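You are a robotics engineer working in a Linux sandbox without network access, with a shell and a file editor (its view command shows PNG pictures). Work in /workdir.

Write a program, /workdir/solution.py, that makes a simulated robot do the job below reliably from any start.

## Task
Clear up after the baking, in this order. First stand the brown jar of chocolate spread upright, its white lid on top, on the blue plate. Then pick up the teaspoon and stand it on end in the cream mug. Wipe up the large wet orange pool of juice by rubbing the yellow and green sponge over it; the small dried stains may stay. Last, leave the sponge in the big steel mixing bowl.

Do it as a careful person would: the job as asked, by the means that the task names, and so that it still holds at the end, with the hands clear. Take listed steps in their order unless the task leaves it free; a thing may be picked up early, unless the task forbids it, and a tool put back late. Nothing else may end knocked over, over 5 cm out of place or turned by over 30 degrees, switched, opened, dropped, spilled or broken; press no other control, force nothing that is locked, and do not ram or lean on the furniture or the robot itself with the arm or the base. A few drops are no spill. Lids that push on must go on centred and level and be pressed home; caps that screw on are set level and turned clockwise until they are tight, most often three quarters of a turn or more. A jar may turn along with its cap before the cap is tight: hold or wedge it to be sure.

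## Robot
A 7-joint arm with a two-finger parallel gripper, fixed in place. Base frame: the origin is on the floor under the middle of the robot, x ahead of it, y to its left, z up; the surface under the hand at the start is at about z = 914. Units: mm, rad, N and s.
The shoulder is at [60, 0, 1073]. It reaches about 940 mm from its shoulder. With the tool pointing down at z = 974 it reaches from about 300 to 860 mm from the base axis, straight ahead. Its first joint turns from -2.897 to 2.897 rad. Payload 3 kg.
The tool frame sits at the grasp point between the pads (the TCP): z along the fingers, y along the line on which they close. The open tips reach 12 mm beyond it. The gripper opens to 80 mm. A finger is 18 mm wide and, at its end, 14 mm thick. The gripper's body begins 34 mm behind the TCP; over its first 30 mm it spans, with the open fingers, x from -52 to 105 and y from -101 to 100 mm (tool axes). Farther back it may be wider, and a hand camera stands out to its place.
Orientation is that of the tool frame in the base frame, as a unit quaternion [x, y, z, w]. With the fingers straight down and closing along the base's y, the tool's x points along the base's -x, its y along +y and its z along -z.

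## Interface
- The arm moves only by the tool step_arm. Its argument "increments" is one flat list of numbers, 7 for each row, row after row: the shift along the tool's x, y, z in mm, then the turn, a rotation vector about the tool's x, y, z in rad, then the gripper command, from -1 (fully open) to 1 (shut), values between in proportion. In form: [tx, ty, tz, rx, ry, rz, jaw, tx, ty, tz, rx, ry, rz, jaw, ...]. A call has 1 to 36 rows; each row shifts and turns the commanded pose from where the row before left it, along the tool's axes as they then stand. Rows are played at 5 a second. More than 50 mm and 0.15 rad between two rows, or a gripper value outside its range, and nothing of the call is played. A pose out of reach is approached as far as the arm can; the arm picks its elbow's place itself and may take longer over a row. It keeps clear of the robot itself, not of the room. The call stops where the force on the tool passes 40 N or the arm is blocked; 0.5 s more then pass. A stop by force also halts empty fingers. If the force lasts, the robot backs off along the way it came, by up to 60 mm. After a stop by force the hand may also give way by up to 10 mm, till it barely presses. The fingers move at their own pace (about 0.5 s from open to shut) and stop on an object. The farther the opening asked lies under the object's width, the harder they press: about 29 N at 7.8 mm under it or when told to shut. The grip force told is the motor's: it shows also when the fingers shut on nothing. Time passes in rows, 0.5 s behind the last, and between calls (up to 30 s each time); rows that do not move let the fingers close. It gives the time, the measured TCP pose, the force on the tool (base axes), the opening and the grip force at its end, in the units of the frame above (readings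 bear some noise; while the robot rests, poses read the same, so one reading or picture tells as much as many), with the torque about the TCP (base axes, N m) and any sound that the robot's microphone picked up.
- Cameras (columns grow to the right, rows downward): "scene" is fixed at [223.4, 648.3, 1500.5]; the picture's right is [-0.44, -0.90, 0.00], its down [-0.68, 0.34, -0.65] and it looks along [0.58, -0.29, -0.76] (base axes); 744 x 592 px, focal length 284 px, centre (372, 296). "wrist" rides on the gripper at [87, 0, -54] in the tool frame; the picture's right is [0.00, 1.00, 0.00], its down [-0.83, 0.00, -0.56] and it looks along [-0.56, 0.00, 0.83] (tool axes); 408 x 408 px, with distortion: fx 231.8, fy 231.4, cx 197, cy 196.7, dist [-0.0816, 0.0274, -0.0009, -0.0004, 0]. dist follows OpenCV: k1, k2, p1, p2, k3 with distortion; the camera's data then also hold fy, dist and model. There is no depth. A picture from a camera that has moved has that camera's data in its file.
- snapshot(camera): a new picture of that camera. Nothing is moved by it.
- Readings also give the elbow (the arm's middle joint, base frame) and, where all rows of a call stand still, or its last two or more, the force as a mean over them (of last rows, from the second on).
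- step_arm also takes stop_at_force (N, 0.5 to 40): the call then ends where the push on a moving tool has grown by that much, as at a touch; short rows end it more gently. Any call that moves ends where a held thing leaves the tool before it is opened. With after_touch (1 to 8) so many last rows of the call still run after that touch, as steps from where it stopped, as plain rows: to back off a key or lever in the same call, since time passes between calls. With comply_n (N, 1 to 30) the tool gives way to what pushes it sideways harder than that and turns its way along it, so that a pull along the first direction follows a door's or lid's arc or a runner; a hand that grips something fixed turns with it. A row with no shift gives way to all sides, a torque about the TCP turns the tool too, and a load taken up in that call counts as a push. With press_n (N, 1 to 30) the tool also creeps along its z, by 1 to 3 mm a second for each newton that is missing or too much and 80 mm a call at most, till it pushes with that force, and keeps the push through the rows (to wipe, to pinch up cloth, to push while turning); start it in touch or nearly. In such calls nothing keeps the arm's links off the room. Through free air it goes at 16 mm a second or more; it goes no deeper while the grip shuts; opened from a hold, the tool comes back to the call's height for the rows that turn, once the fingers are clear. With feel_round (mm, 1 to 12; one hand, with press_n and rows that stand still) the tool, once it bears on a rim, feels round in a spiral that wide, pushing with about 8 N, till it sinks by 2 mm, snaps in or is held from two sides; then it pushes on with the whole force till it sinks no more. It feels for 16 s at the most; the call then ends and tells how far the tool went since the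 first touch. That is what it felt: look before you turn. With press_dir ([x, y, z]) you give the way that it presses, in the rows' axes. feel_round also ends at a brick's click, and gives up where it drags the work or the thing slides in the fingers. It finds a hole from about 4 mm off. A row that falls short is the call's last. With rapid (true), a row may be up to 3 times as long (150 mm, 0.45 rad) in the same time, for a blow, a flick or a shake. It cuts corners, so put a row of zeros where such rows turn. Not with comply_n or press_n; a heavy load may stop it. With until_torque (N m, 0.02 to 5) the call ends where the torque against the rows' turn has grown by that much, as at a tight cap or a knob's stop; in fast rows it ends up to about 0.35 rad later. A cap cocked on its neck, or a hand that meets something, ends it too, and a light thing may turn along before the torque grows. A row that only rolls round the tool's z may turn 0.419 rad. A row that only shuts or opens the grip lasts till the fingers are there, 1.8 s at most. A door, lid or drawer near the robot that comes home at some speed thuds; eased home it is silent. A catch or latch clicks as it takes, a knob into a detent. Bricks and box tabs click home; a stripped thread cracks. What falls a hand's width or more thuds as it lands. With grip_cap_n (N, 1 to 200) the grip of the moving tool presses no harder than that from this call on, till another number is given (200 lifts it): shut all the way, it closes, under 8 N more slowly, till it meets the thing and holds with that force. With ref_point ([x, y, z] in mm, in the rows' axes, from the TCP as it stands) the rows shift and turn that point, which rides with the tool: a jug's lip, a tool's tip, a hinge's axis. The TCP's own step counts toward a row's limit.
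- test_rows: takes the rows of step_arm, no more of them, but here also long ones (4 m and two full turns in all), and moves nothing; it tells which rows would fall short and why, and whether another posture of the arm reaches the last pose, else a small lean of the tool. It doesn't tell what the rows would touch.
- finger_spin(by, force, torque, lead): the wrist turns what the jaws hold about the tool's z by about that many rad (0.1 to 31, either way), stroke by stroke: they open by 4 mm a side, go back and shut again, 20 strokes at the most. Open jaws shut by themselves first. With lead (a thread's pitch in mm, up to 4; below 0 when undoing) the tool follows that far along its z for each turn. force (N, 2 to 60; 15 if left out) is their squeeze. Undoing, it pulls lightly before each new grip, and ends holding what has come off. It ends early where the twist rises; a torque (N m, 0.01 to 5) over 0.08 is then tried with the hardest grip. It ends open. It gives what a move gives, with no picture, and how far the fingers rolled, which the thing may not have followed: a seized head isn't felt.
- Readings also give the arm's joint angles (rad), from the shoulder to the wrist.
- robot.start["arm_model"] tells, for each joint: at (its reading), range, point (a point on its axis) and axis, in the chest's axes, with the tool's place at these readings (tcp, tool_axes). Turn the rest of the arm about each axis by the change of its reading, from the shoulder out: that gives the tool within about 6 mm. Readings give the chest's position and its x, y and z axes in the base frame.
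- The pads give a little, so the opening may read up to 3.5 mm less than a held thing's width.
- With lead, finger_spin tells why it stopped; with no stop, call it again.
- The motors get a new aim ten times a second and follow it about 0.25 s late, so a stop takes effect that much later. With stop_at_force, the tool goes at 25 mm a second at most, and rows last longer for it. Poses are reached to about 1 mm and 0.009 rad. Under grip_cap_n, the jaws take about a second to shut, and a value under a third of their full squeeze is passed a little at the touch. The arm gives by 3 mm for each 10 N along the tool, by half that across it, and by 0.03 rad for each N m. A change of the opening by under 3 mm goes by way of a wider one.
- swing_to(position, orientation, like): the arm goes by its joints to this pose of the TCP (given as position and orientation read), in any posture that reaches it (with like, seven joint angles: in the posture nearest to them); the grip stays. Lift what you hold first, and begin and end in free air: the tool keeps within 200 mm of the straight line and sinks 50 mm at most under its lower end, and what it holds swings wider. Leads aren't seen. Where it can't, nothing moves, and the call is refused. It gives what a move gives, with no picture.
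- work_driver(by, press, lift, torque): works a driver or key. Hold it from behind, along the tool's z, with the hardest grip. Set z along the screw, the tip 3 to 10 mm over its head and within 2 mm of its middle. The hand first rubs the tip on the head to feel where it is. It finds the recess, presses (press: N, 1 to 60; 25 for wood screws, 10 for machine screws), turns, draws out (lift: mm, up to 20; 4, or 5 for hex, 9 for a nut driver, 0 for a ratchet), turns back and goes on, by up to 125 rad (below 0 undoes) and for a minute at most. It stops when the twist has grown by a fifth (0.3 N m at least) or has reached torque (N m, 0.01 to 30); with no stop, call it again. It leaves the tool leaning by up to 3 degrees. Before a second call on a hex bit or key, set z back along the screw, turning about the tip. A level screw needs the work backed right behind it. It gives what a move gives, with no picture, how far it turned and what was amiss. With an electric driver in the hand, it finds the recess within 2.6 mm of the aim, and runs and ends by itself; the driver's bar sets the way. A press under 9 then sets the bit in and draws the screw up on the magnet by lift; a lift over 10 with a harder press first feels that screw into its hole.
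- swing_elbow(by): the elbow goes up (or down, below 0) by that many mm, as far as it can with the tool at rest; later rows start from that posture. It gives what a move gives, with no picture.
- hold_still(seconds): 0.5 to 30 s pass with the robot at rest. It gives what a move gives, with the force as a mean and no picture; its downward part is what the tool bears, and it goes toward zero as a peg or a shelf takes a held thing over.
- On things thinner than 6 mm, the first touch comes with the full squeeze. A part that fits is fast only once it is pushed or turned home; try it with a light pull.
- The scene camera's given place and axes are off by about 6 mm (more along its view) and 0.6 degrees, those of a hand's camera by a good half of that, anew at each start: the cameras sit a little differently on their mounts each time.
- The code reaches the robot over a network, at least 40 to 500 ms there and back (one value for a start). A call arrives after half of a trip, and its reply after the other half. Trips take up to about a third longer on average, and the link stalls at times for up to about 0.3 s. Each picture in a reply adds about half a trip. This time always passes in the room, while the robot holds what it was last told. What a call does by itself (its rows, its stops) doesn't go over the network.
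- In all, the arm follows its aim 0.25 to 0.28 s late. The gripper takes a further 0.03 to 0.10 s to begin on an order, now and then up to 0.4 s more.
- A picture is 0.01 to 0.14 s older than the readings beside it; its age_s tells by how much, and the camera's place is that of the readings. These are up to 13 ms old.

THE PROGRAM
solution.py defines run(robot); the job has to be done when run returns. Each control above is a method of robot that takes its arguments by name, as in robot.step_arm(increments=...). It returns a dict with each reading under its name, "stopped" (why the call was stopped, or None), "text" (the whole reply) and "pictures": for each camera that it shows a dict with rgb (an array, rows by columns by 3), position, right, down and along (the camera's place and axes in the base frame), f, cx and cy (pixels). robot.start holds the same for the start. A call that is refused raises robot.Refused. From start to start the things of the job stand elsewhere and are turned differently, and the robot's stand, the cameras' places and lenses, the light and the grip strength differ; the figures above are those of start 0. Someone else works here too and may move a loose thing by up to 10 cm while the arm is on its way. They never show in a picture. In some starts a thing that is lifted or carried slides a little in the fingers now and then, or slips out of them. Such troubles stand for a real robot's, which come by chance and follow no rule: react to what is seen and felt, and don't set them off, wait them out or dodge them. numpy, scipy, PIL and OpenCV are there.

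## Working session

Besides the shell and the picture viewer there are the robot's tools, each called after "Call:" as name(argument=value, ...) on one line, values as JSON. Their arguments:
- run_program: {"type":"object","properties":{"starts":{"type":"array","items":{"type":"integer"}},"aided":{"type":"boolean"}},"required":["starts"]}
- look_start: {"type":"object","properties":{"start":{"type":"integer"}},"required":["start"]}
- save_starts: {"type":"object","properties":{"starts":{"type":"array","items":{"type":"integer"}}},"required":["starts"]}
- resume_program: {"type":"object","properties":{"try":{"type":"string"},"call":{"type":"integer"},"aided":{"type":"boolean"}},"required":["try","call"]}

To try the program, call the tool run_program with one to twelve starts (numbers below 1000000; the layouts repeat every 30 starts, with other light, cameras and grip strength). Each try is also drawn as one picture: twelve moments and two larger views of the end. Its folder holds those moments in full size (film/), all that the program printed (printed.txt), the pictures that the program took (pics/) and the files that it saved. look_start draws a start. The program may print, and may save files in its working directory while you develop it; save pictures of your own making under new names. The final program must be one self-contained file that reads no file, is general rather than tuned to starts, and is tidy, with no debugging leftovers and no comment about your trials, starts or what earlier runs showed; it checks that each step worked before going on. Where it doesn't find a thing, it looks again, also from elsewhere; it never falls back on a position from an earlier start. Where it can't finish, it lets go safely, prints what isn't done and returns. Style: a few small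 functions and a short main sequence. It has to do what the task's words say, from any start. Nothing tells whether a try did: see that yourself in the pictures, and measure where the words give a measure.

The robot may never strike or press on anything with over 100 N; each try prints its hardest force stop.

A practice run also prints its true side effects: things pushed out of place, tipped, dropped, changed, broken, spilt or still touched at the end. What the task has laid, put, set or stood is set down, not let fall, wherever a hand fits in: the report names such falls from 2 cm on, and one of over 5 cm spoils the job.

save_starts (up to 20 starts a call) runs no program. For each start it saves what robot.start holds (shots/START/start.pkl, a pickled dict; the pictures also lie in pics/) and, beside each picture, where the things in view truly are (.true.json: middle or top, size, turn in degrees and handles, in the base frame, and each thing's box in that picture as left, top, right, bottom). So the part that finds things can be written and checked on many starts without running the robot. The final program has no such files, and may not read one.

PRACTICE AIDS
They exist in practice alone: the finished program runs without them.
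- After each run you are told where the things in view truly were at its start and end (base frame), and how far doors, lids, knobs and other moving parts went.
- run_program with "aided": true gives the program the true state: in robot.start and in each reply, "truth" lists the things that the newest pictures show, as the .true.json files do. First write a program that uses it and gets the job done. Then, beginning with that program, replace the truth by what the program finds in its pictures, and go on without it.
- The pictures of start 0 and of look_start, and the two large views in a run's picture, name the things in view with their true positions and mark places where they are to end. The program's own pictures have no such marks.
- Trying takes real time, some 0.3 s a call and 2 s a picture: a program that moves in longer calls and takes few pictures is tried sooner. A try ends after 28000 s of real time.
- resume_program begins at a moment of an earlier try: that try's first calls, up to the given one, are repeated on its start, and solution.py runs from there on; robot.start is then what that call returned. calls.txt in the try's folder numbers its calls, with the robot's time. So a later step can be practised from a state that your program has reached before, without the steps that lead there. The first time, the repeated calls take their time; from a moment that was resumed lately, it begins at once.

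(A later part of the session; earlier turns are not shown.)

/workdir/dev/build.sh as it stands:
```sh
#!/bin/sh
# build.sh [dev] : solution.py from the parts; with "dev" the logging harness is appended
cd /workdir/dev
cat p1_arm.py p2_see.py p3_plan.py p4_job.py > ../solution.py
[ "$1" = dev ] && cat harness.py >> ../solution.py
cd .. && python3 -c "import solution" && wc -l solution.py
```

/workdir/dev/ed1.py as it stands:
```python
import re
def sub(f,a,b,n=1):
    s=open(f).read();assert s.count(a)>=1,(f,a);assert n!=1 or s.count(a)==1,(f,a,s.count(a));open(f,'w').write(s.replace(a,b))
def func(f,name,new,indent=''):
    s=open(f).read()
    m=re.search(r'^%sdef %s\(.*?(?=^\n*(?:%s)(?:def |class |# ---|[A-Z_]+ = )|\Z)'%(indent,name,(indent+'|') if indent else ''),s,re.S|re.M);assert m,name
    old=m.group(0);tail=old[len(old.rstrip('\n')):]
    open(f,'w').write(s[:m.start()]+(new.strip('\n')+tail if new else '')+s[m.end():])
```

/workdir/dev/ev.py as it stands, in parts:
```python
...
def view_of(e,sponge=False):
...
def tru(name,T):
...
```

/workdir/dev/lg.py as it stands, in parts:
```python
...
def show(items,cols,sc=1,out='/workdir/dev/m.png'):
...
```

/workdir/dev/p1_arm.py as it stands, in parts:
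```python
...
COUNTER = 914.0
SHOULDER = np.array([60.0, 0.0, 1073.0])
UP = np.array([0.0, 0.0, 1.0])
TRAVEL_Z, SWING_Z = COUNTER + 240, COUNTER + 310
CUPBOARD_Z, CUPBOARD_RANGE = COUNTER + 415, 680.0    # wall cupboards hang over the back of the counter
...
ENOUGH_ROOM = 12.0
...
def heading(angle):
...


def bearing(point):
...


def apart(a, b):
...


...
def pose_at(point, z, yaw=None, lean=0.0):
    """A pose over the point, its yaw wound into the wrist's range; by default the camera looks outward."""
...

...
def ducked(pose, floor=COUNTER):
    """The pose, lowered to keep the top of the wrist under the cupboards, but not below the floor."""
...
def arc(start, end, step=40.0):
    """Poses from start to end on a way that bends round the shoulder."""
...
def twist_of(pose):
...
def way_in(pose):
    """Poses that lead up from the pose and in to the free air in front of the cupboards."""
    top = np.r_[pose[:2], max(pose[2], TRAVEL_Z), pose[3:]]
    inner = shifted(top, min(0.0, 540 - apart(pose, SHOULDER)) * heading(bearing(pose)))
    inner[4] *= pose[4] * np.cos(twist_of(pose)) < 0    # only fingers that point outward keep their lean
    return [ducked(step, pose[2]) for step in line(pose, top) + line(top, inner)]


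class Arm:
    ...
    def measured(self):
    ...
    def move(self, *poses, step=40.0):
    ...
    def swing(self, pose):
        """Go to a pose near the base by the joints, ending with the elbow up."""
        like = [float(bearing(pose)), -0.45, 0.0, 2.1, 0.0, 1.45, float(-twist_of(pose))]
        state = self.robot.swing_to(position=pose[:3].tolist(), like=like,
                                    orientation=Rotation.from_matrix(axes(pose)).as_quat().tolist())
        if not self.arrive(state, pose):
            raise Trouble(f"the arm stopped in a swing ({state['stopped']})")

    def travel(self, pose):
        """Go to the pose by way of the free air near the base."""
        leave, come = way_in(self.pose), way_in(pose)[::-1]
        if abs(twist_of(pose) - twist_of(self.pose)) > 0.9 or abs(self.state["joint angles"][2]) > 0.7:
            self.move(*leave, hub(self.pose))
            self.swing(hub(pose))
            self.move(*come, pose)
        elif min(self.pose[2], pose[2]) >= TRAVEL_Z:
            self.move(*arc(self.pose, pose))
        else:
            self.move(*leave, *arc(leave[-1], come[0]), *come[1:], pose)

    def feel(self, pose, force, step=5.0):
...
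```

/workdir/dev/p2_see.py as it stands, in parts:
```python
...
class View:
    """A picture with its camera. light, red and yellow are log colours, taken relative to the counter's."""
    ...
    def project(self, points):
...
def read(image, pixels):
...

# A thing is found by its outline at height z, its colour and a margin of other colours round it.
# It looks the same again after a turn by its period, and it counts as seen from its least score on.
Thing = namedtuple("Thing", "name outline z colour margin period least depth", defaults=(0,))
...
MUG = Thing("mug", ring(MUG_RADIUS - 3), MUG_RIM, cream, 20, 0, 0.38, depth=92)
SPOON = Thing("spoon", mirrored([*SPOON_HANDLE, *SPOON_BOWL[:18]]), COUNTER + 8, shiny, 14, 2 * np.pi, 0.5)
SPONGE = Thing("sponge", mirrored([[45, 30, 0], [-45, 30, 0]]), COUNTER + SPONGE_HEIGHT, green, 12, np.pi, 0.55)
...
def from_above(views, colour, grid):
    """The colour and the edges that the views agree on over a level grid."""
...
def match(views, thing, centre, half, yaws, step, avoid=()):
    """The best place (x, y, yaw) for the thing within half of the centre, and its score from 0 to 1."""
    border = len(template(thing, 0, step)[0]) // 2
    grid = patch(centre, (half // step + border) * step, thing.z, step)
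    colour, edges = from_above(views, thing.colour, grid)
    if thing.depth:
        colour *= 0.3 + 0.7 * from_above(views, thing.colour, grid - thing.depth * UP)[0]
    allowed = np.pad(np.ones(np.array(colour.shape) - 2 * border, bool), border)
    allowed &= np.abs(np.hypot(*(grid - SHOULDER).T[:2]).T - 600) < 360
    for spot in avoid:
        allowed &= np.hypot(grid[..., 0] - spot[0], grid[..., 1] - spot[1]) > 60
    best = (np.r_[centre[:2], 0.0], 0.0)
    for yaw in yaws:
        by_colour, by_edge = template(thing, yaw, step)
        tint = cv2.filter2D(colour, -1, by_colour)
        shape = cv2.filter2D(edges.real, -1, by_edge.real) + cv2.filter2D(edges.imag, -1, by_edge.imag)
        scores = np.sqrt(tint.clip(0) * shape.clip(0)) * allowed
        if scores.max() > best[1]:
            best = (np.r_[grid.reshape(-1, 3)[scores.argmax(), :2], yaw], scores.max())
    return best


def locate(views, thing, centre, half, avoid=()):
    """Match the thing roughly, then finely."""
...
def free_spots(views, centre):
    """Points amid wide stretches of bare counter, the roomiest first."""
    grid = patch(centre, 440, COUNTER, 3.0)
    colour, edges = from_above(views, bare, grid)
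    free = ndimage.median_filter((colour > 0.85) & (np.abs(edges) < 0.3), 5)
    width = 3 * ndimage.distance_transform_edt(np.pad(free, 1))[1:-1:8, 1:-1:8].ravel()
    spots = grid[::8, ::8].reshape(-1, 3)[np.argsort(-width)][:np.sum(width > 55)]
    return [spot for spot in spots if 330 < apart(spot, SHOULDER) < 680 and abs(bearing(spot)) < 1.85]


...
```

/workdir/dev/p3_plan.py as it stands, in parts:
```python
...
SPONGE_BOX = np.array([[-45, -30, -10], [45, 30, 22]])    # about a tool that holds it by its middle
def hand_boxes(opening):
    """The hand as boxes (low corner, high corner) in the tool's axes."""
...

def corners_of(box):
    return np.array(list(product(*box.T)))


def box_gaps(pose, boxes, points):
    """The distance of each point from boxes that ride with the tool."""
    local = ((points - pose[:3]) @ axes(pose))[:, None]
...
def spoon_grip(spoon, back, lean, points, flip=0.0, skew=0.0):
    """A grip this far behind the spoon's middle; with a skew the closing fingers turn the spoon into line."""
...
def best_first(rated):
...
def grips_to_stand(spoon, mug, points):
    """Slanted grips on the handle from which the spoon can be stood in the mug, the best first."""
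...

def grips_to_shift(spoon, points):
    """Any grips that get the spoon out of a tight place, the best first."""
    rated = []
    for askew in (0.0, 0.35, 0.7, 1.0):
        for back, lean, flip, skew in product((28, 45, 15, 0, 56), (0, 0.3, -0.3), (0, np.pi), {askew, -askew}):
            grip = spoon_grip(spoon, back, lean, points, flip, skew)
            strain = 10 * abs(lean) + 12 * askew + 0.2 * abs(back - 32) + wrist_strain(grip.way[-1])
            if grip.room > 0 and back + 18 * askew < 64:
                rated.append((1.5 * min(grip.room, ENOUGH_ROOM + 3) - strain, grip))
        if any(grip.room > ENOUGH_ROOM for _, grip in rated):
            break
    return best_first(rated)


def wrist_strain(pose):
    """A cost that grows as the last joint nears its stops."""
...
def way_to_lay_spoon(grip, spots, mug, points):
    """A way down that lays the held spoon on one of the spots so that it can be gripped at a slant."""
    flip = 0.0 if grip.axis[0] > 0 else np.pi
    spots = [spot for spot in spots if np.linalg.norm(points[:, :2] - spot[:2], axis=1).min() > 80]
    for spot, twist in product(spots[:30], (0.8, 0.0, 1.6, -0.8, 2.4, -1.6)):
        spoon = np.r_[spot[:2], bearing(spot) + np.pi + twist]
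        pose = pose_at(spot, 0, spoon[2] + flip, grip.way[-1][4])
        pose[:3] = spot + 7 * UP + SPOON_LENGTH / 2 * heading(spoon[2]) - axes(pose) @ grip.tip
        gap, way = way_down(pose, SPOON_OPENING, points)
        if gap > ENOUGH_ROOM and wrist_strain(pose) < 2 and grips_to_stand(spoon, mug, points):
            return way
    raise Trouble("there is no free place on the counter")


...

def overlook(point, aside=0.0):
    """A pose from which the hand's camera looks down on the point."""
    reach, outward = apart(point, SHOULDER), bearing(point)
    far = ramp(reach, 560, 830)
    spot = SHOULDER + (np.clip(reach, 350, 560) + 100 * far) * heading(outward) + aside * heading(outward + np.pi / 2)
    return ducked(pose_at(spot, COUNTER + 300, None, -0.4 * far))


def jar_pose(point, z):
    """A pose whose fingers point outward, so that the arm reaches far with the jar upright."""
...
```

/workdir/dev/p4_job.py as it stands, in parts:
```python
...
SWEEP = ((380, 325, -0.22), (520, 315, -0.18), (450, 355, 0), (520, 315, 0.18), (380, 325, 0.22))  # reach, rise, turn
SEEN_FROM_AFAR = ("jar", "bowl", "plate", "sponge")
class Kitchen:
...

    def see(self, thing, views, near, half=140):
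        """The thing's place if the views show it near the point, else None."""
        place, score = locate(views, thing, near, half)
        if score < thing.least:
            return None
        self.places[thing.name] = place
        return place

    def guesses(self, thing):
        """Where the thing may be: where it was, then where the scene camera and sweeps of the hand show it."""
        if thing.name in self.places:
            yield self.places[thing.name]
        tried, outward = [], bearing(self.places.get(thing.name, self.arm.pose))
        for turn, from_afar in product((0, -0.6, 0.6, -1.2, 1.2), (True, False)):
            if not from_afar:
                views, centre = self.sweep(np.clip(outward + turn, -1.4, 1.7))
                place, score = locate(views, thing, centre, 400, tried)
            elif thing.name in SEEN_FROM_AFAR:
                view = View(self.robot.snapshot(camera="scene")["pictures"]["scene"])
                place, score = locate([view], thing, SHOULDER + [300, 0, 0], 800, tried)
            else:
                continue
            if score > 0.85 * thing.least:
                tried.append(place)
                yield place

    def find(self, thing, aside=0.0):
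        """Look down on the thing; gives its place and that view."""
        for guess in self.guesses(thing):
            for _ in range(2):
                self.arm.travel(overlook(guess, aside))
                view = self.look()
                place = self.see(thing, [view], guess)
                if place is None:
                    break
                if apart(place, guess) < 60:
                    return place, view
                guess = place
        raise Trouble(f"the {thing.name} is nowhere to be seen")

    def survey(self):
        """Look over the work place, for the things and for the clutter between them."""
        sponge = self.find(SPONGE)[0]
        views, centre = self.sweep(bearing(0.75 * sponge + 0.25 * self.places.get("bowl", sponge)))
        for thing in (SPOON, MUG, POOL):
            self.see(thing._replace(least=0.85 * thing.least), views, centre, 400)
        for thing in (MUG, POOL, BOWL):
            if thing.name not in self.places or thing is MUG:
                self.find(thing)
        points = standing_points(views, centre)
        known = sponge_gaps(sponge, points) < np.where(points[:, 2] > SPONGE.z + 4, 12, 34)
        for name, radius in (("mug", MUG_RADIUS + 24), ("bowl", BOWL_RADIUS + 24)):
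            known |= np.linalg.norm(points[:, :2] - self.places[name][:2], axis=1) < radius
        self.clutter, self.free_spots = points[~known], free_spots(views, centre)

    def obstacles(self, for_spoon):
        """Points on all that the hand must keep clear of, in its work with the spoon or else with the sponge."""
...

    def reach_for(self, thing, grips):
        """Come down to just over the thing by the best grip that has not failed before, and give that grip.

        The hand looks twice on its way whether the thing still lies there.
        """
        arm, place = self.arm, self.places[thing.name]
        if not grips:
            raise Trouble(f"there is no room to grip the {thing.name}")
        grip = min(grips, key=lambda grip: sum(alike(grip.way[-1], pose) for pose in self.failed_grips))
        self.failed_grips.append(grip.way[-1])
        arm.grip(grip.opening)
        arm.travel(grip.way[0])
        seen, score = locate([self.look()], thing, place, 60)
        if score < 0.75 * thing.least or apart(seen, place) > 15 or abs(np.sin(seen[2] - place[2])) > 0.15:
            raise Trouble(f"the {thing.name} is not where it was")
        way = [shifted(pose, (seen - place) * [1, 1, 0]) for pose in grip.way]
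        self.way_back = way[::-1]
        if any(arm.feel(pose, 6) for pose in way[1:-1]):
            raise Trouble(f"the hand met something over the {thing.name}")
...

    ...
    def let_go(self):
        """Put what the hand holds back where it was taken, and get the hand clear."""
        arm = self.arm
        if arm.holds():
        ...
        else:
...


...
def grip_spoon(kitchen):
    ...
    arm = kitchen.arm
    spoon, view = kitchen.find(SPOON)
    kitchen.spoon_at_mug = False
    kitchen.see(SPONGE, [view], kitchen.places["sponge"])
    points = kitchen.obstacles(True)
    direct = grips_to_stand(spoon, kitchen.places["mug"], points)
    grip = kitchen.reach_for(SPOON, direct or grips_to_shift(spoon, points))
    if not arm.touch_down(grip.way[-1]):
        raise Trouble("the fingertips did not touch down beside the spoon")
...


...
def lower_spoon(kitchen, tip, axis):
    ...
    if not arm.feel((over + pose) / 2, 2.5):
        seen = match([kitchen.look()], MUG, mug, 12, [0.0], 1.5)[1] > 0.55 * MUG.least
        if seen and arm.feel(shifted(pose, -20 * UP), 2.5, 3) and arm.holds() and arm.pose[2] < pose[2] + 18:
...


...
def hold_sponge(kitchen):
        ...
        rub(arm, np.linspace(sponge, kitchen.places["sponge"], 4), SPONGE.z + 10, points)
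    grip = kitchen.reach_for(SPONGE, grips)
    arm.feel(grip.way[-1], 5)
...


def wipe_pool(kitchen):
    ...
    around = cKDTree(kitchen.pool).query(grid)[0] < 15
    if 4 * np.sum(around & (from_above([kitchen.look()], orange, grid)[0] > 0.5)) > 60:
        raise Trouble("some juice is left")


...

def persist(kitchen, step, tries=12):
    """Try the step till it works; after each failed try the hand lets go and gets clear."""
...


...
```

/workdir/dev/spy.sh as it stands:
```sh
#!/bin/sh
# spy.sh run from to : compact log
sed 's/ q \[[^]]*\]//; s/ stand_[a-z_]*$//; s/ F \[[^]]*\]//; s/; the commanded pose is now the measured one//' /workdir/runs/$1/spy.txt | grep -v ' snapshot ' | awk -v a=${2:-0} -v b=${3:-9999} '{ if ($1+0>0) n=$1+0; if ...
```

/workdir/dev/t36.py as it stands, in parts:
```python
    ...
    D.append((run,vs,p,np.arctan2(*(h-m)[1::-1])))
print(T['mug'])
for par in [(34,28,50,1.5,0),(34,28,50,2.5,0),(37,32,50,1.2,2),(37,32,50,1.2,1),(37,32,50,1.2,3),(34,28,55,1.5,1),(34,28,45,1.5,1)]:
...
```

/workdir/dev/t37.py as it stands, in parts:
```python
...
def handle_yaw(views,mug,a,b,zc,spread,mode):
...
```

View /workdir/dev/m.png

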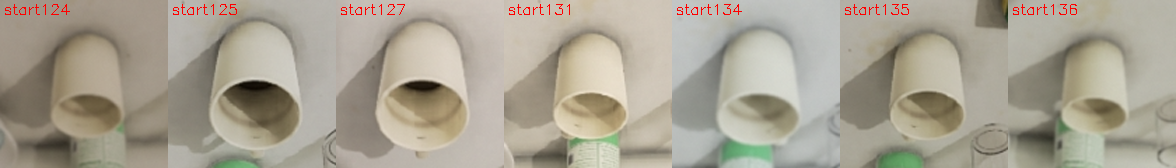

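```bash
cd /workdir/dev && python3 - <<'E'
s=open('t36.py').read()
s=s[:s.index("print(T['mug'])")]+'''
for par in [(34,28,50,1.0,0),(34,28,50,1.5,0),(32,26,52,1.0,0),(37,32,50,1.0,2),(37,32,50,0.8,1),(37,32,50,0.8,3),(35,30,53,0.8,2)]:
    r=np.array([handle_yaw(vs,p,*par) for run,vs,p,y in D]);err=np.abs((r[:,0]-[d[3] for d in D]+np.pi)%(2*np.pi)-np.pi)
    print(par,'good',np.sort(r[err<.3,1])[:8],'bad',np.sort(r[err>=.3,1])[::-1])
rel=np.array([(y-bearing(p)+np.pi)%(2*np.pi)-np.pi for run,vs,p,y in D]);o=np.argsort(np.abs(rel));print(np.abs(rel)[o]);print(r[o,1])
'''
open('t37.py','w').write(s)
E
python3 t37.py
```

```text
(34, 28, 50, 1.0, 0) good [0.21 0.28 0.3  0.3  0.31 0.33 0.34 0.36] bad [0.31 0.27 0.26 0.25 0.24 0.18 0.17]
(34, 28, 50, 1.5, 0) good [0.2  0.26 0.26 0.28 0.29 0.29 0.31 0.33] bad [0.3  0.25 0.25 0.23 0.16 0.15]
(32, 26, 52, 1.0, 0) good [0.19 0.24 0.29 0.31 0.31 0.32 0.35 0.38] bad [0.36 0.28 0.26 0.26 0.25 0.2  0.18]
(37, 32, 50, 1.0, 2) good [0.2  0.24 0.25 0.26 0.28 0.3  0.31 0.31] bad [0.32 0.27 0.25 0.24 0.17 0.16]
(37, 32, 50, 0.8, 1) good [0.2  0.25 0.26 0.26 0.27 0.27 0.3  0.3 ] bad [0.27 0.26 0.25 0.21 0.15 0.14]
(37, 32, 50, 0.8, 3) good [0.16 0.21 0.24 0.24 0.25 0.27 0.27 0.29] bad [0.31 0.25 0.23 0.22 0.13 0.13]
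(35, 30, 53, 0.8, 2) good [0.19 0.24 0.26 0.28 0.29 0.3  0.31 0.32] bad [0.38 0.31 0.3  0.25 0.19 0.16]
[0.02 0.03 0.21 0.22 0.36 0.4  0.45 0.72 0.82 1.12 1.12 1.16 1.25 1.26 1.29 1.48 1.48 1.78 1.87 1.98 2.05 2.26 2.52 2.54 2.54 2.67 2.8  2.93 2.96 3.01 3.11]
[0.16 0.19 0.3  0.38 0.25 0.29 0.31 0.24 0.26 0.47 0.19 0.46 0.28 0.32 0.41 0.54 0.49 0.58 0.4  0.43 0.7  0.31 0.35 0.36 0.36 0.46 0.44 0.45 0.3  0.45 0.56]
```

```bash
cd /workdir/dev && grep -m3 "1215\] .*@ move travel find grip_spoon" ../runs/014_start132/spy.txt | cut -c1-120; grep -m2 "@ move travel sweep" ../runs/014_start132/spy.txt | cut -c1-120; python3 - <<'E'
from ed1 import *
f='p1_arm.py'
sub(f,'TRAVEL_Z, SWING_Z = COUNTER + 240, COUNTER + 310','TRAVEL_Z, SWING_Z = COUNTER + 240, COUNTER + 285')
func(f,'hub','''
def hub(pose, twist):
    """A pose in the free air, between this one and the base, at which the arm can change its posture."""
    outward = np.clip(bearing(pose), -1.6, 1.6)
    return np.r_[(SHOULDER + 510 * heading(outward))[:2], SWING_Z, outward + np.pi + twist, 0.0]
''')
sub(f,'''    inner[4] *= pose[4] * np.cos(twist_of(pose)) < 0    # only fingers that point outward keep their lean
''','''    inner[4] = np.clip(pose[4], -0.45, 0.45) if pose[4] * np.cos(twist_of(pose)) < 0 else 0.0
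''')
sub(f,'''    """Poses that lead up from the pose and in to the free air in front of the cupboards."""''','''    """Poses that lead up from the pose and in to the free air in front of the cupboards.

    The hand straightens on the way; only fingers that point outward keep some of their lean.
    """''')
sub(f,'''        """Go to a pose near the base by the joints, ending with the elbow up."""
        like = [float(bearing(pose)), -0.45, 0.0, 2.1, 0.0, 1.45, float(-twist_of(pose))]''','''        """Go to a pose in the free air by the joints, ending with the elbow up."""
        like = [float(bearing(pose)), -0.15, 0.0, 1.9, 0.0, 1.4, float(-twist_of(pose))]''')
func(f,'travel','''
    def travel(self, pose):
        """Go to the pose by way of the free air; a wide turn of the wrist is made there, and a low elbow raised."""
        if abs(twist_of(pose) - twist_of(self.pose)) > 0.9 or abs(self.state["joint angles"][2]) > 0.7:
            self.move(*way_in(self.pose), hub(self.pose, twist_of(self.pose)))
            self.swing(hub(self.pose, twist_of(pose)))
        if min(self.pose[2], pose[2]) >= TRAVEL_Z:
            self.move(*arc(self.pose, pose))
        else:
            leave, come = way_in(self.pose), way_in(pose)[::-1]
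            self.move(*leave, *arc(leave[-1], come[0]), *come[1:], pose)
''','    ')
f='p2_see.py'
sub(f,'''    allowed &= np.abs(np.hypot(*(grid - SHOULDER).T[:2]).T - 600) < 360
    for spot in avoid:
        allowed &= np.hypot(grid[..., 0] - spot[0], grid[..., 1] - spot[1]) > 60''','''    spots = np.moveaxis(grid, -1, 0)
    allowed &= (np.abs(apart(spots, SHOULDER) - 600) < 360) & (np.abs(bearing(spots)) < 2.0)
    for spot in avoid:
        allowed &= apart(spots, spot) > 60''')
sub(f,'''# A thing is found by its outline at height z, its colour and a margin of other colours round it.
# It looks''','''# A thing is found by its outline at height z, its colour (down to a depth) and a margin of other colours round it.
# It looks''')
sub(f,'abs(bearing(spot)) < 1.85]','abs(bearing(spot)) < 1.75]')
f='p3_plan.py'
sub(f,'''float)




def corners_of''','''float)


def corners_of''')
func(f,'overlook','''
def overlook(point, aside=0.0):
    """A pose from which the hand's camera looks down on the point."""
    outward, reaches = np.clip(bearing(point), -1.8, 1.8), (250, 400, 560, 830)
    reach = np.interp(apart(point, SHOULDER), reaches, (400, 400, 560, 660))
    lean = np.interp(apart(point, SHOULDER), reaches, (0.45, 0.0, 0.0, -0.4))
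    spot = SHOULDER + reach * heading(outward) + aside * heading(outward + np.pi / 2)
    return ducked(pose_at(spot, COUNTER + 300, None, lean))
''')
func(f,'grips_to_shift','''
def grips_to_shift(spoon, mug, points):
    """Any grips that get the spoon out of a tight place, the best first; none turns it under the mug's handle."""
    rated = []
    for askew in (0.0, 0.35, 0.7, 1.0):
        for back, lean, flip, skew in product((28, 45, 15, 0, 56), (0, 0.3, -0.3), (0, np.pi), {askew, -askew}):
            grip = spoon_grip(spoon, back, lean, points, flip, skew)
            scoop = spoon - back * heading(spoon[2]) + (back + 50) * heading(spoon[2] + skew)
            crowding = max(0, 0.6 * (98 - apart(scoop, mug)), 20 - apart(points.T, scoop).min())
            strain = 10 * abs(lean) + 12 * askew + 0.2 * abs(back - 32) + wrist_strain(grip.way[-1]) + crowding
            if grip.room > 0 and back + 18 * askew < 64:
                rated.append((1.5 * min(grip.room, ENOUGH_ROOM + 3) - strain, grip))
        if any(merit > 10 for merit, _ in rated):
            break
    return best_first(rated)
''')
sub(f,'np.linalg.norm(points[:, :2] - spot[:2], axis=1).min() > 80','apart(points.T, spot).min() > 80')
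f='p4_job.py'
func(f,'look','''
    def look(self, *held):
        """A view from the hand; what is hidden by the fingers, or by boxes that they hold, is masked."""
        position, frame = self.arm.measured()
        in_front = [corners_of(box) @ frame.T + position for box in (*hand_boxes(self.arm.state["width"])[:5], *held)]
        return View(self.robot.snapshot(camera="wrist")["pictures"]["wrist"], self.mount, in_front)
''','    ')
func(f,'sweep','''
    def sweep(self, outward, lean=-0.1):
        """Five views of the counter in one direction from the shoulder, and the middle of what they show."""
        views = []
        for reach, rise, turn in SWEEP:
            self.arm.travel(pose_at(SHOULDER + reach * heading(outward + turn), COUNTER + rise, None, lean))
            views.append(self.look())
        return views, SHOULDER + (600 - 400 * lean) * heading(outward)
''','    ')
func(f,'see','''
    def see(self, thing, views, near, half=140):
        """The thing's place if the views show it near the point, else None."""
        place, score = locate(views, thing, near, half, self.lookalikes(thing))
        if score < thing.least:
            return None
        self.places[thing.name] = place
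        return place

    def lookalikes(self, thing):
        """The places of what could be mistaken for the thing."""
        return [self.places["jar"]] if thing.name == "mug" else []
''','    ')
func(f,'guesses','''
    def guesses(self, thing):
        """Where the thing may be: where it was, then where the scene camera and sweeps of the hand show it."""
        tried, outward = self.lookalikes(thing), bearing(self.arm.pose)
        if thing.name in self.places:
            yield self.places[thing.name]
        directions = sorted((-0.9, -0.3, 0.3, 0.9, 1.5), key=lambda direction: abs(direction - outward))
        for direction, lean in product([np.clip(outward, -1.2, 1.55), *directions[1:]], (None, -0.1, 0.35)):
            if lean is not None:
                views, centre = self.sweep(direction, lean)
                place, score = locate(views, thing, centre, 400, tried)
            elif thing.name in SEEN_FROM_AFAR:
                view = View(self.robot.snapshot(camera="scene")["pictures"]["scene"])
                place, score = locate([view], thing, SHOULDER + [300, 0, 0], 800, tried)
            else:
                continue
            if score > 0.85 * thing.least:
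                tried.append(place)
                yield place
''','    ')
sub(f,'''                place = self.see(thing, [view], guess)
                if place is None:
                    break
                if apart(place, guess) < 60:''','''                place = self.see(thing, [view], guess, 75)
                if place is None:
                    break
                if apart(place, guess) < 50:''')
sub(f,'known |= np.linalg.norm(points[:, :2] - self.places[name][:2], axis=1) < radius','known |= apart(points.T, self.places[name]) < radius')
sub(f,'def reach_for(self, thing, grips):','def reach_for(self, thing, place, grips):')
sub(f,'arm, place = self.arm, self.places[thing.name]','arm = self.arm')
sub(f,'''    spoon, view = kitchen.find(SPOON)
    kitchen.spoon_at_mug = False
    kitchen.see(SPONGE, [view], kitchen.places["sponge"])
    points = kitchen.obstacles(True)
    direct = grips_to_stand(spoon, kitchen.places["mug"], points)
    grip = kitchen.reach_for(SPOON, direct or grips_to_shift(spoon, points))''','''    spoon, view = kitchen.find(SPOON)
    del kitchen.places["spoon"]
    kitchen.spoon_at_mug = False
    kitchen.see(SPONGE, [view], kitchen.places["sponge"])
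    mug, points = kitchen.places["mug"], kitchen.obstacles(True)
    direct = grips_to_stand(spoon, mug, points)
    grip = kitchen.reach_for(SPOON, spoon, direct or grips_to_shift(spoon, mug, points))''')
sub(f,'grip = kitchen.reach_for(SPONGE, grips)','grip = kitchen.reach_for(SPONGE, sponge, grips)')
sub(f,'from_above([kitchen.look()], orange, grid)[0] > 0.5)) > 60','from_above([kitchen.look(1.35 * SPONGE_BOX)], orange, grid)[0] > 0.5)) > 60')
sub(f,'tries=12','tries=10')
E
sh build.sh dev; python3 - <<'E'
import os;os.chdir('/workdir/dev')
from ev import *
for i,e in enumerate(S):
    if e[0]=='014_start132' and 'teaspoon' in e[3] and e[3]['teaspoon']['centre'][0]<200:
        v=view_of(e);t=tru('spoon',e[3]);px=v.project(np.r_[t[:2],920]);
        if 20<px[1]<300 and 20<px[0]<390: p,s=locate([v],SPOON,t,30);print(i,px,p,t,s)
E
```

```text
45 step_ 63.5 [360, 398, 1215] F [1.5, -0.1, 1.2] w 80.0 0.0 q [1.0, -0.2, -0.1, 1.9, -0.0, 1.4, 0.0] @ move travel find
73 step_ 114.3 [408, 494, 1215] F [-0.1, 0.0, -0.5] w 35.6 0.0 q [0.9, 0.0, 0.1, 1.7, -0.0, 1.2, 0.0] @ move travel find
133 step_ 215.7 [408, 494, 1215] F [-0.2, 0.4, 1.0] w 35.7 0.1 q [0.9, 0.0, 0.1, 1.7, -0.0, 1.2, 0.0] @ move travel find
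33 step_ 48.1 [309, 287, 1238] F [0.7, 0.3, -0.6] w 80.0 0.1 q [1.0, -0.6, -0.1, 2.3, -0.1, 1.4, 0.1] @ move travel swee
35 step_ 50.1 [384, 406, 1229] F [-0.4, 0.9, 1.7] w 80.0 0.1 q [1.0, -0.2, -0.1, 1.9, -0.0, 1.3, 0.0] @ move travel swee
1204 solution.py
600 [159.04  54.72] [189.5  319.5    4.03] [188.   318.    -2.27] 0.5727389
610 [123.05  46.82] [188.  319.5   4. ] [188.   318.    -2.27] 0.5178987
```

```bash
cd /workdir && python3 dev/st.py 013 014 | grep "^spoon\|^mug" | cut -c1-130; cd dev; python3 - <<'E'
from ed1 import *
sub('p2_see.py','shiny, 14, 2 * np.pi, 0.5)','shiny, 14, 2 * np.pi, 0.46)')
sub('p1_arm.py','-0.15, 0.0, 1.9, 0.0, 1.4,','-0.2, 0.0, 1.9, 0.0, 1.35,')
E
sh build.sh dev
```

```text
mug find/lower_spoon locate  24 min 0.49(123) med 0.64 max 0.81(127) errmax 6
mug find/spoon_in_mug locate  47 min 0.43(123) med 0.58 max 0.74(127) errmax 6
mug find/spoon_in_mug locate BAD 4 min 0.48(139) med 0.48 max 0.50(139) errmax 79
mug find/survey locate  23 min 0.45(123) med 0.62 max 0.77(128) errmax 6
mug find/survey locate BAD 2 min 0.46(139) med 0.46 max 0.47(139) errmax 73
mug lower_spoon/stand_spoon_in_mug match  23 min 0.32(122) med 0.55 max 0.69(130) errmax 0
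mug sweep/guesses locate  1 min 0.46(140) med 0.46 max 0.46(140) errmax 4
mug sweep/guesses locate BAD 1 min 0.29(140) med 0.29 max 0.29(140) errmax 465
mug sweep/survey locate  23 min 0.32(123) med 0.46 max 0.65(127) errmax 15
mug sweep/survey locate BAD 1 min 0.27(140) med 0.27 max 0.27(140) errmax 466
spoon find/grip_spoon locate  58 min 0.43(113) med 0.72 max 0.86(134) errmax 25
spoon find/grip_spoon locate BAD 12 min 0.34(132) med 0.35 max 0.37(136) errmax 385
spoon reach_for/grip_spoon locate  53 min 0.46(136) med 0.67 max 0.78(120) errmax 12
spoon reach_for/grip_spoon match  53 min 0.00(113) med 0.48 max 0.72(120) errmax 0
spoon sweep/guesses locate  4 min 0.36(136) med 0.52 max 0.63(132) errmax 12
spoon sweep/guesses locate BAD 50 min 0.31(132) med 0.33 max 0.41(132) errmax 918
spoon sweep/survey locate  24 min 0.54(133) med 0.65 max 0.74(139) errmax 8
1204 solution.py
```

Call:
run_program(starts=[132,134,135,136,138,139,140], aided=true)

```text
start 132: the program ran to its end; ended at 276 s after 173 calls; force stops 0; side effects: none; picture: runs/015_start132/film.png
truly, at the start (base frame, mm): choc spread jar middle [417.0, 177.0, 973.0], turned -45.0 degrees; side plate middle [611.0, -55.0, 924.0], turned 54.0 degrees; teaspoon middle [359.0, 398.0, 921.0], turned -99.0 degrees; mug middle [599.0, 599.0, 961.0], turned -112.0 degrees; sponge middle [251.0, 517.0, 930.0]; steel mixing bowl middle [417.0, 177.0, 976.0], turned -45.0 degrees; lid middle [417.0, 177.0, 1021.0], turned -45.0 degrees
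truly, at the end (base frame, mm): choc spread jar middle [612.0, -55.0, 975.0], turned -77.0 degrees; side plate middle [611.0, -55.0, 924.0], turned 54.0 degrees; teaspoon middle [622.0, 631.0, 985.0], turned -129.0 degrees; mug middle [599.0, 599.0, 961.0], turned -112.0 degrees; sponge middle [420.0, 179.0, 934.0]; steel mixing bowl middle [417.0, 177.0, 976.0], turned -45.0 degrees; lid middle [612.0, -54.0, 1024.0], turned -77.0 degrees; side plate middle [615.0, 318.0, 924.0], turned -45.0 degrees
truly, parts that move: coffee drawer slides from 0 (shut) to 380 (open) mm: 0 at the start, 0 to 0 on the way, 0 at the end; degreaser trigger turns from 0 (shut) to 22 (open) degrees: -0 at the start, -0 to -0 on the way, -0 at the end
stand_spoon_in_mug: the spoon is no longer under the hand
stand_spoon_in_mug: the arm stopped on its way (stopped in row 4: the held thing left the tool; the commanded pose is now the measured one)
All done.
t 275.9 calls 173

start 134: the program ran to its end; ended at 263 s after 158 calls; force stops 0; side effects: none; picture: runs/015_start134/film.png
truly, at the start (base frame, mm): choc spread jar middle [470.0, -220.0, 973.0], turned -90.0 degrees; side plate middle [446.0, -556.0, 924.0], turned 179.0 degrees; teaspoon middle [583.0, 0.0, 921.0], turned -102.0 degrees; mug middle [856.0, -36.0, 961.0], turned 20.0 degrees; sponge middle [693.0, 97.0, 930.0]; steel mixing bowl middle [470.0, -220.0, 976.0], turned -90.0 degrees; lid middle [470.0, -220.0, 1021.0], turned -90.0 degrees
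truly, at the end (base frame, mm): choc spread jar middle [447.0, -555.0, 975.0], turned -117.0 degrees; side plate middle [446.0, -556.0, 924.0], turned 179.0 degrees; teaspoon middle [860.0, -52.0, 986.0], turned 156.0 degrees; mug middle [856.0, -36.0, 961.0], turned 20.0 degrees; sponge middle [470.0, -220.0, 934.0]; steel mixing bowl middle [470.0, -220.0, 976.0], turned -90.0 degrees; side plate middle [710.0, -260.0, 924.0], turned -90.0 degrees; lid middle [447.0, -555.0, 1024.0], turned -117.0 degrees
truly, parts that move: degreaser trigger turns from 0 (shut) to 22 (open) degrees: -0 at the start, -0 to -0 on the way, -0 at the end; utensil drawer slides from 0 (shut) to 380 (open) mm: 0 at the start, 0 to 0 on the way, 0 at the end
All done.
t 262.7 calls 158

start 135: the program ran to its end; ended at 291 s after 147 calls; force stops 0; side effects: none; picture: runs/015_start135/film.png
truly, at the start (base frame, mm): choc spread jar middle [523.0, 212.0, 973.0], turned -45.0 degrees; side plate middle [701.0, -59.0, 924.0], turned 33.0 degrees; teaspoon middle [537.0, 438.0, 921.0], turned -50.0 degrees; mug middle [635.0, 587.0, 961.0], turned 25.0 degrees; sponge middle [460.0, 576.0, 930.0]; steel mixing bowl middle [523.0, 212.0, 976.0], turned -45.0 degrees; lid middle [523.0, 212.0, 1021.0], turned -45.0 degrees
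truly, at the end (base frame, mm): choc spread jar middle [700.0, -59.0, 975.0], turned -75.0 degrees; side plate middle [701.0, -59.0, 924.0], turned 33.0 degrees; teaspoon middle [639.0, 585.0, 985.0], turned -153.0 degrees; mug middle [635.0, 587.0, 961.0], turned 25.0 degrees; sponge middle [523.0, 212.0, 934.0]; steel mixing bowl middle [523.0, 212.0, 976.0], turned -45.0 degrees; side plate middle [721.0, 354.0, 924.0], turned -45.0 degrees
truly, parts that move: coffee drawer slides from 0 (shut) to 380 (open) mm: 0 at the start, 0 to 0 on the way, 0 at the end; degreaser trigger turns from 0 (shut) to 22 (open) degrees: -0 at the start, -0 to -0 on the way, -0 at the end
stand_spoon_in_mug: the spoon is no longer under the hand
All done.
t 290.6 calls 147

start 136: the program ran to its end; ended at 528 s after 250 calls; force stops 0; side effects: none; picture: runs/015_start136/film.png
truly, at the start (base frame, mm): choc spread jar middle [417.0, 318.0, 973.0], turned -45.0 degrees; side plate middle [637.0, 16.0, 924.0], turned -45.0 degrees; teaspoon middle [321.0, 559.0, 921.0], turned 152.0 degrees; mug middle [595.0, 721.0, 961.0], turned 66.0 degrees; sponge middle [320.0, 706.0, 930.0]; steel mixing bowl middle [417.0, 318.0, 976.0], turned -45.0 degrees; coffee pod middle [184.0, 757.0, 936.0], turned -45.0 degrees; lid middle [417.0, 318.0, 1021.0], turned -45.0 degrees; can lid middle [170.0, 863.0, 1024.0], turned -45.0 degrees; coffee pod middle [237.0, 810.0, 936.0], turned -5.0 degrees; food can middle [170.0, 863.0, 968.0], turned -45.0 degrees; pod jar lid middle [71.0, 905.0, 1028.0], turned 17.0 degrees
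truly, at the end (base frame, mm): choc spread jar middle [638.0, 16.0, 975.0], turned -85.0 degrees; side plate middle [637.0, 16.0, 924.0], turned -45.0 degrees; teaspoon middle [601.0, 721.0, 983.0], turned -127.0 degrees; mug middle [595.0, 721.0, 961.0], turned 66.0 degrees; sponge middle [419.0, 320.0, 934.0]; steel mixing bowl middle [417.0, 318.0, 976.0], turned -45.0 degrees; side plate middle [615.0, 460.0, 924.0], turned -45.0 degrees; lid middle [638.0, 16.0, 1024.0], turned -85.0 degrees
truly, parts that move: coffee drawer slides from 0 (shut) to 380 (open) mm: 0 at the start, 0 to 0 on the way, 0 at the end; utensil drawer slides from 0 (shut) to 380 (open) mm: 0 at the start, 0 to 0 on the way, 0 at the end; degreaser trigger turns from 0 (shut) to 22 (open) degrees: -0 at the start, -0 to -0 on the way, -0 at the end
stand_spoon_in_mug: the arm stopped on its way (stopped in row 23: the held thing left the tool; the commanded pose is now the measured one)
stand_spoon_in_mug: the arm stopped on its way (stopped in row 7: the held thing left the tool; the commanded pose is now the measured one)
stand_spoon_in_mug: the spoon is not where it was
All done.
t 527.0 calls 250

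start 138: the program ran to its end; ended at 241 s after 141 calls; force stops 0; side effects: none; picture: runs/015_start138/film.png
truly, at the start (base frame, mm): choc spread jar middle [453.0, 212.0, 973.0], turned -45.0 degrees; side plate middle [669.0, -45.0, 924.0], turned -158.0 degrees; teaspoon middle [450.0, 489.0, 921.0], turned -151.0 degrees; mug middle [534.0, 644.0, 961.0], turned -17.0 degrees; sponge middle [312.0, 544.0, 930.0]; steel mixing bowl middle [453.0, 212.0, 976.0], turned -45.0 degrees; can lid middle [205.0, 757.0, 1024.0], turned -45.0 degrees; pod jar lid middle [106.0, 799.0, 1028.0], turned 17.0 degrees
truly, at the end (base frame, mm): choc spread jar middle [670.0, -46.0, 975.0], turned -78.0 degrees; side plate middle [669.0, -45.0, 924.0], turned -158.0 degrees; teaspoon middle [535.0, 668.0, 987.0], turned -136.0 degrees; mug middle [534.0, 644.0, 961.0], turned -17.0 degrees; sponge middle [456.0, 214.0, 934.0]; steel mixing bowl middle [453.0, 212.0, 976.0], turned -45.0 degrees; side plate middle [651.0, 354.0, 924.0], turned -45.0 degrees; lid middle [670.0, -46.0, 1024.0], turned -78.0 degrees
truly, parts that move: coffee drawer slides from 0 (shut) to 380 (open) mm: 0 at the start, 0 to 0 on the way, 0 at the end; degreaser trigger turns from 0 (shut) to 22 (open) degrees: -0 at the start, -0 to -0 on the way, -0 at the end
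stand_spoon_in_mug: the spoon is no longer under the hand
All done.
t 241.3 calls 141

start 139: the program ran to its end; ended at 244 s after 124 calls; force stops 0; side effects: none; picture: runs/015_start139/film.png
truly, at the start (base frame, mm): choc spread jar middle [523.0, 212.0, 973.0], turned -45.0 degrees; side plate middle [742.0, -31.0, 924.0], turned -153.0 degrees; teaspoon middle [430.0, 560.0, 921.0], turned 6.0 degrees; mug middle [595.0, 608.0, 961.0], turned -159.0 degrees; sponge middle [224.0, 541.0, 930.0]; steel mixing bowl middle [523.0, 212.0, 976.0], turned -45.0 degrees; lid middle [523.0, 212.0, 1021.0], turned -45.0 degrees
truly, at the end (base frame, mm): choc spread jar middle [744.0, -30.0, 975.0], turned -72.0 degrees; side plate middle [742.0, -31.0, 924.0], turned -153.0 degrees; teaspoon middle [629.0, 632.0, 986.0], turned -126.0 degrees; mug middle [595.0, 608.0, 961.0], turned -159.0 degrees; sponge middle [523.0, 214.0, 934.0]; steel mixing bowl middle [523.0, 212.0, 976.0], turned -45.0 degrees; lid middle [744.0, -30.0, 1024.0], turned -72.0 degrees; side plate middle [721.0, 354.0, 924.0], turned -45.0 degrees
truly, parts that move: coffee drawer slides from 0 (shut) to 380 (open) mm: 0 at the start, 0 to 0 on the way, 0 at the end; degreaser trigger turns from 0 (shut) to 22 (open) degrees: -0 at the start, -0 to -0 on the way, -0 at the end; utensil drawer slides from 0 (shut) to 380 (open) mm: 0 at the start, 0 to 0 on the way, 0 at the end
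All done.
t 243.7 calls 124

start 140: the program ran to its end; ended at 383 s after 209 calls; force stops 0; side effects: none; picture: runs/015_start140/film.png
truly, at the start (base frame, mm): choc spread jar middle [346.0, 318.0, 973.0], turned -45.0 degrees; side plate middle [572.0, 80.0, 924.0], turned 24.0 degrees; teaspoon middle [247.0, 622.0, 921.0], turned 99.0 degrees; mug middle [564.0, 721.0, 961.0], turned -73.0 degrees; sponge middle [78.0, 658.0, 930.0]; steel mixing bowl middle [346.0, 318.0, 976.0], turned -45.0 degrees; lid middle [346.0, 318.0, 1021.0], turned -45.0 degrees
truly, at the end (base frame, mm): choc spread jar middle [572.0, 78.0, 975.0], turned -84.0 degrees; side plate middle [572.0, 80.0, 924.0], turned 24.0 degrees; teaspoon middle [575.0, 755.0, 986.0], turned -127.0 degrees; mug middle [564.0, 721.0, 961.0], turned -73.0 degrees; sponge middle [349.0, 319.0, 934.0]; steel mixing bowl middle [346.0, 318.0, 976.0], turned -45.0 degrees; lid middle [572.0, 78.0, 1024.0], turned -84.0 degrees; side plate middle [544.0, 460.0, 924.0], turned -45.0 degrees
truly, parts that move: degreaser trigger turns from 0 (shut) to 22 (open) degrees: -0 at the start, -0 to -0 on the way, -0 at the end
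stand_spoon_in_mug: the arm stopped on its way (stopped in row 7: the held thing left the tool; the commanded pose is now the measured one)
All done.
t 382.8 calls 209
```

```bash
cd /workdir && sh dev/spy.sh 015_start136 88 215 | grep "#\|left\|thud" | cut -c1-130; echo; sh dev/spy.sh 015_start140 28 170 | grep "#\|left\|thud" | cut -c1-130
```

```text
92 step_ 194.3 [359, 557, 1210] w 0.1 24.4 heard: thud stopped in row 23: the held thing left the tool @ move travel find lower_sp
   # TROUBLE the arm stopped on its way (stopped in row 23: the held thing left the tool)
   # locate spoon n=5 [362.58 614.96   4.23] score 0.54 err 6
   # locate spoon n=1 [362.58 618.96   4.2 ] score 0.58 err 2
   # locate sponge n=1 [319.  702.5   1.4] score 0.91 err 4
   # grips_to_stand 0 
   # grips_to_shift 16 (array([362.58, 618.96, 927.  ,   4.55,   0.  ]), 13, 39.675)
   # locate spoon n=1 [365.08 620.46   4.2 ] score 0.55 err 1
   # match spoon off [4.5 1.5] score 0.52
   # way_to_lay_spoon [ 58.63 643.97 927.     5.51   0.  ]
   # locate spoon n=1 [ 48.63 632.97   5.33] score 0.73 err 2
   # locate sponge n=1 [315.5 702.5   1.4] score 0.91 err 6
   # grips_to_stand 4 (array([ 24.31, 667.21, 929.93,   5.33,   0.55]), 58, 36.0)
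   # locate spoon n=1 [ 48.63 635.47   5.33] score 0.73 err 1
   # match spoon off [ 0.  -1.5] score 0.54
142 step_ 296.4 [25, 670, 1014] w 0.0 23.4 stopped in row 7: the held thing left the tool @ move back_out lift grip_spoon
   # TROUBLE the arm stopped on its way (stopped in row 7: the held thing left the tool)
   # locate spoon n=5 [ 59.31 645.36   5.23] score 0.61 err 1
   # locate spoon n=1 [ 60.31 645.36   5.26] score 0.72 err 1
   # locate sponge n=1 [315.5 702.5   1.4] score 0.91 err 6
   # grips_to_stand 4 (array([ 38.44, 681.22, 929.93,   5.26,   0.55]), 40, 36.0)
   # locate spoon n=1 [ 59.31 644.36   5.09] score 0.45 err 2
   # TROUBLE the spoon is not where it was
   # locate spoon n=5 [ 59.31 643.86   5.23] score 0.62 err 2
   # locate spoon n=1 [ 59.31 646.36   5.26] score 0.72 err 1
   # locate sponge n=1 [314.  702.5   1.4] score 0.91 err 7
   # grips_to_stand 4 (array([ 37.44, 682.22, 929.93,   5.26,   0.55]), 41, 36.0)
   # locate spoon n=1 [ 59.31 648.86   5.3 ] score 0.65 err 3
   # match spoon off [0. 3.] score 0.45
   # locate mug n=1 [586.63 703.47   0.  ] score 0.62 err 1
   # fit_held_spoon side 0 tip [96.96  0.56 60.89] was [99.83 -0.   51.5 ] true [100.87   0.79  53.36] score 0.75
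   # spoon_stands merit 10.2 [ 577.52  699.78 1035.07    3.47   -1.1 ]
   # fit_held_spoon side 0 tip [97.29 -1.12 61.69] was [96.96  0.56 60.89] true [101.32  -4.04  55.1 ] score 0.62
   # match mug off [4.5 3. ] score 0.13
   # locate mug n=1 [586.63 703.47   0.  ] score 0.61 err 1
   # fit_held_spoon side 0 tip [92.29  0.55 65.24] was [99.83 -0.   51.5 ] true [95.82  2.23 58.52] score 0.79
   # spoon_stands merit 10.7 [ 587.84  704.18 1033.79    4.07   -0.89]
   # fit_held_spoon side 0 tip [92.29  0.   65.25] was [92.29  0.55 65.24] true [96.6  -0.01 58.02] score 0.66
   # match mug off [1.5 4.5] score 0.27
   # locate mug n=1 [588.13 703.47   0.  ] score 0.67 err 1
   # locate mug n=1 [588.13 703.47   0.  ] score 0.63 err 1
   # handle_score score 0.65
   # locate pool n=1 [200.63 517.97   0.  ] score 0.78 
   # wet_spots area 7804
   # locate sponge n=1 [319.  703.5   1.4] score 0.91 err 3
   # sponge_grips 12 (array([319.  , 703.5 , 936.  ,   4.54,   0.  ]), 25)

   # locate sponge n=1 [ 79.   656.     2.27] score 0.94 err 2
   # locate spoon n=5 [251.   617.48   1.64] score 0.61 err 6
   # locate mug n=5 [562.   739.48   0.  ] score 0.27 err 3
   # locate pool n=5 [122.   526.48   0.  ] score 0.75 
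   # locate mug n=5 [ 93.31 797.36   0.  ] score 0.16 err 469
   # locate mug n=5 [-183.43  550.9     0.  ] score 0.10 err 766
   # locate mug n=5 [561.83 738.83   0.  ] score 0.56 err 3
   # locate mug n=1 [561.83 737.33   0.  ] score 0.68 err 4
   # locate spoon n=1 [252.5  618.48   1.67] score 0.66 err 7
   # locate sponge n=1 [ 80.5  654.5    2.27] score 0.93 err 4
   # grips_to_stand 0 
   # grips_to_shift 30 (array([255.28, 590.62, 927.  ,   4.81,   0.  ]), 39, 36.0)
   # locate spoon n=1 [250.   619.48   1.7 ] score 0.63 err 4
   # match spoon off [-1.5  0. ] score 0.39
91 step_ 138.9 [254, 591, 1010] w 0.0 27.4 stopped in row 7: the held thing left the tool @ move back_out lift grip_spoon
   # TROUBLE the arm stopped on its way (stopped in row 7: the held thing left the tool)
   # locate spoon n=5 [255.78 613.51   1.63] score 0.63 err 7
   # locate spoon n=1 [257.28 615.51   1.64] score 0.65 err 7
   # locate sponge n=1 [ 80.5  656.     2.27] score 0.93 err 3
   # grips_to_stand 0 
   # grips_to_shift 28 (array([259.22, 587.58, 927.  ,   4.78,   0.  ]), 41, 36.0)
   # locate spoon n=1 [254.78 616.51   1.67] score 0.65 err 4
   # match spoon off [-3.  -1.5] score 0.43
   # way_to_lay_spoon [337.14 612.84 927.     2.7    0.  ]
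   # locate spoon n=1 [364.   599.48   5.87] score 0.78 err 3
   # locate sponge n=1 [ 94.   641.     2.33] score 0.44 err 23
   # grips_to_stand 6 (array([325.54, 616.35, 929.98,   5.87,   0.7 ]), 81, 36.0)
   # locate spoon n=1 [365.5  600.48   5.87] score 0.65 err 4
   # match spoon off [-6. -6.] score 0.42
   # locate mug n=1 [561.83 737.33   0.  ] score 0.67 err 4
   # fit_held_spoon side 0 tip [77.86  1.57 77.26] was [79.88 -0.   79.02] true [77.98  1.07 74.47] score 0.73
   # spoon_stands merit 8.5 [ 558.1   729.06 1030.32    4.11   -0.87]
   # fit_held_spoon side 0 tip [77.69  1.58 78.49] was [77.86  1.57 77.26] true [77.65  0.63 76.39] score 0.70
   # match mug off [-3.   4.5] score 0.28
   # locate mug n=1 [561.83 735.83   0.  ] score 0.64 err 5
   # locate mug n=1 [561.83 737.33   0.  ] score 0.63 err 4
   # handle_score score 0.61
   # locate pool n=1 [121.5  525.48   0.  ] score 0.76 
   # wet_spots area 7496
   # locate sponge n=1 [ 78.   657.5    2.27] score 0.92 err 0
   # sponge_grips 12 (array([ 78.  , 657.5 , 936.  ,   5.41,   0.  ]), 8)
```

View /workdir/runs/015_start136/film.png

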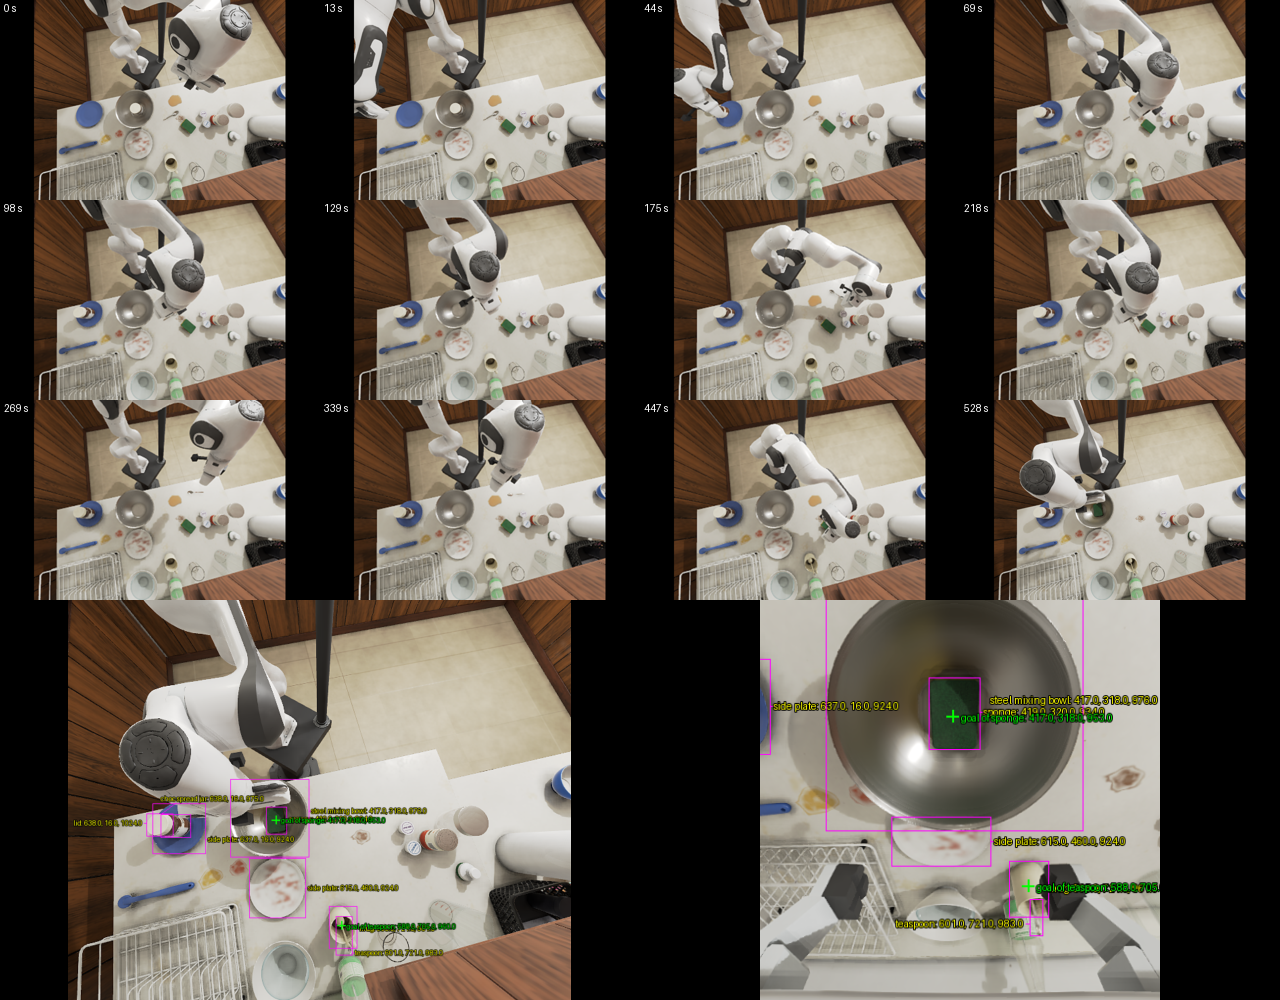

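```bash
cd /workdir/dev && python3 - <<'E'
from ed1 import *
f='p4_job.py'
sub(f,'seen = match([kitchen.look()], MUG, mug, 12, [0.0], 1.5)[1] > 0.55 * MUG.least','seen = match([kitchen.look()], MUG._replace(depth=0), mug, 12, [0.0], 1.5)[1] > 0.5 * MUG.least')
sub(f,'0.75 * sponge + 0.25 * self','0.65 * sponge + 0.35 * self')
E
sh build.sh dev
```

```text
1204 solution.py
```

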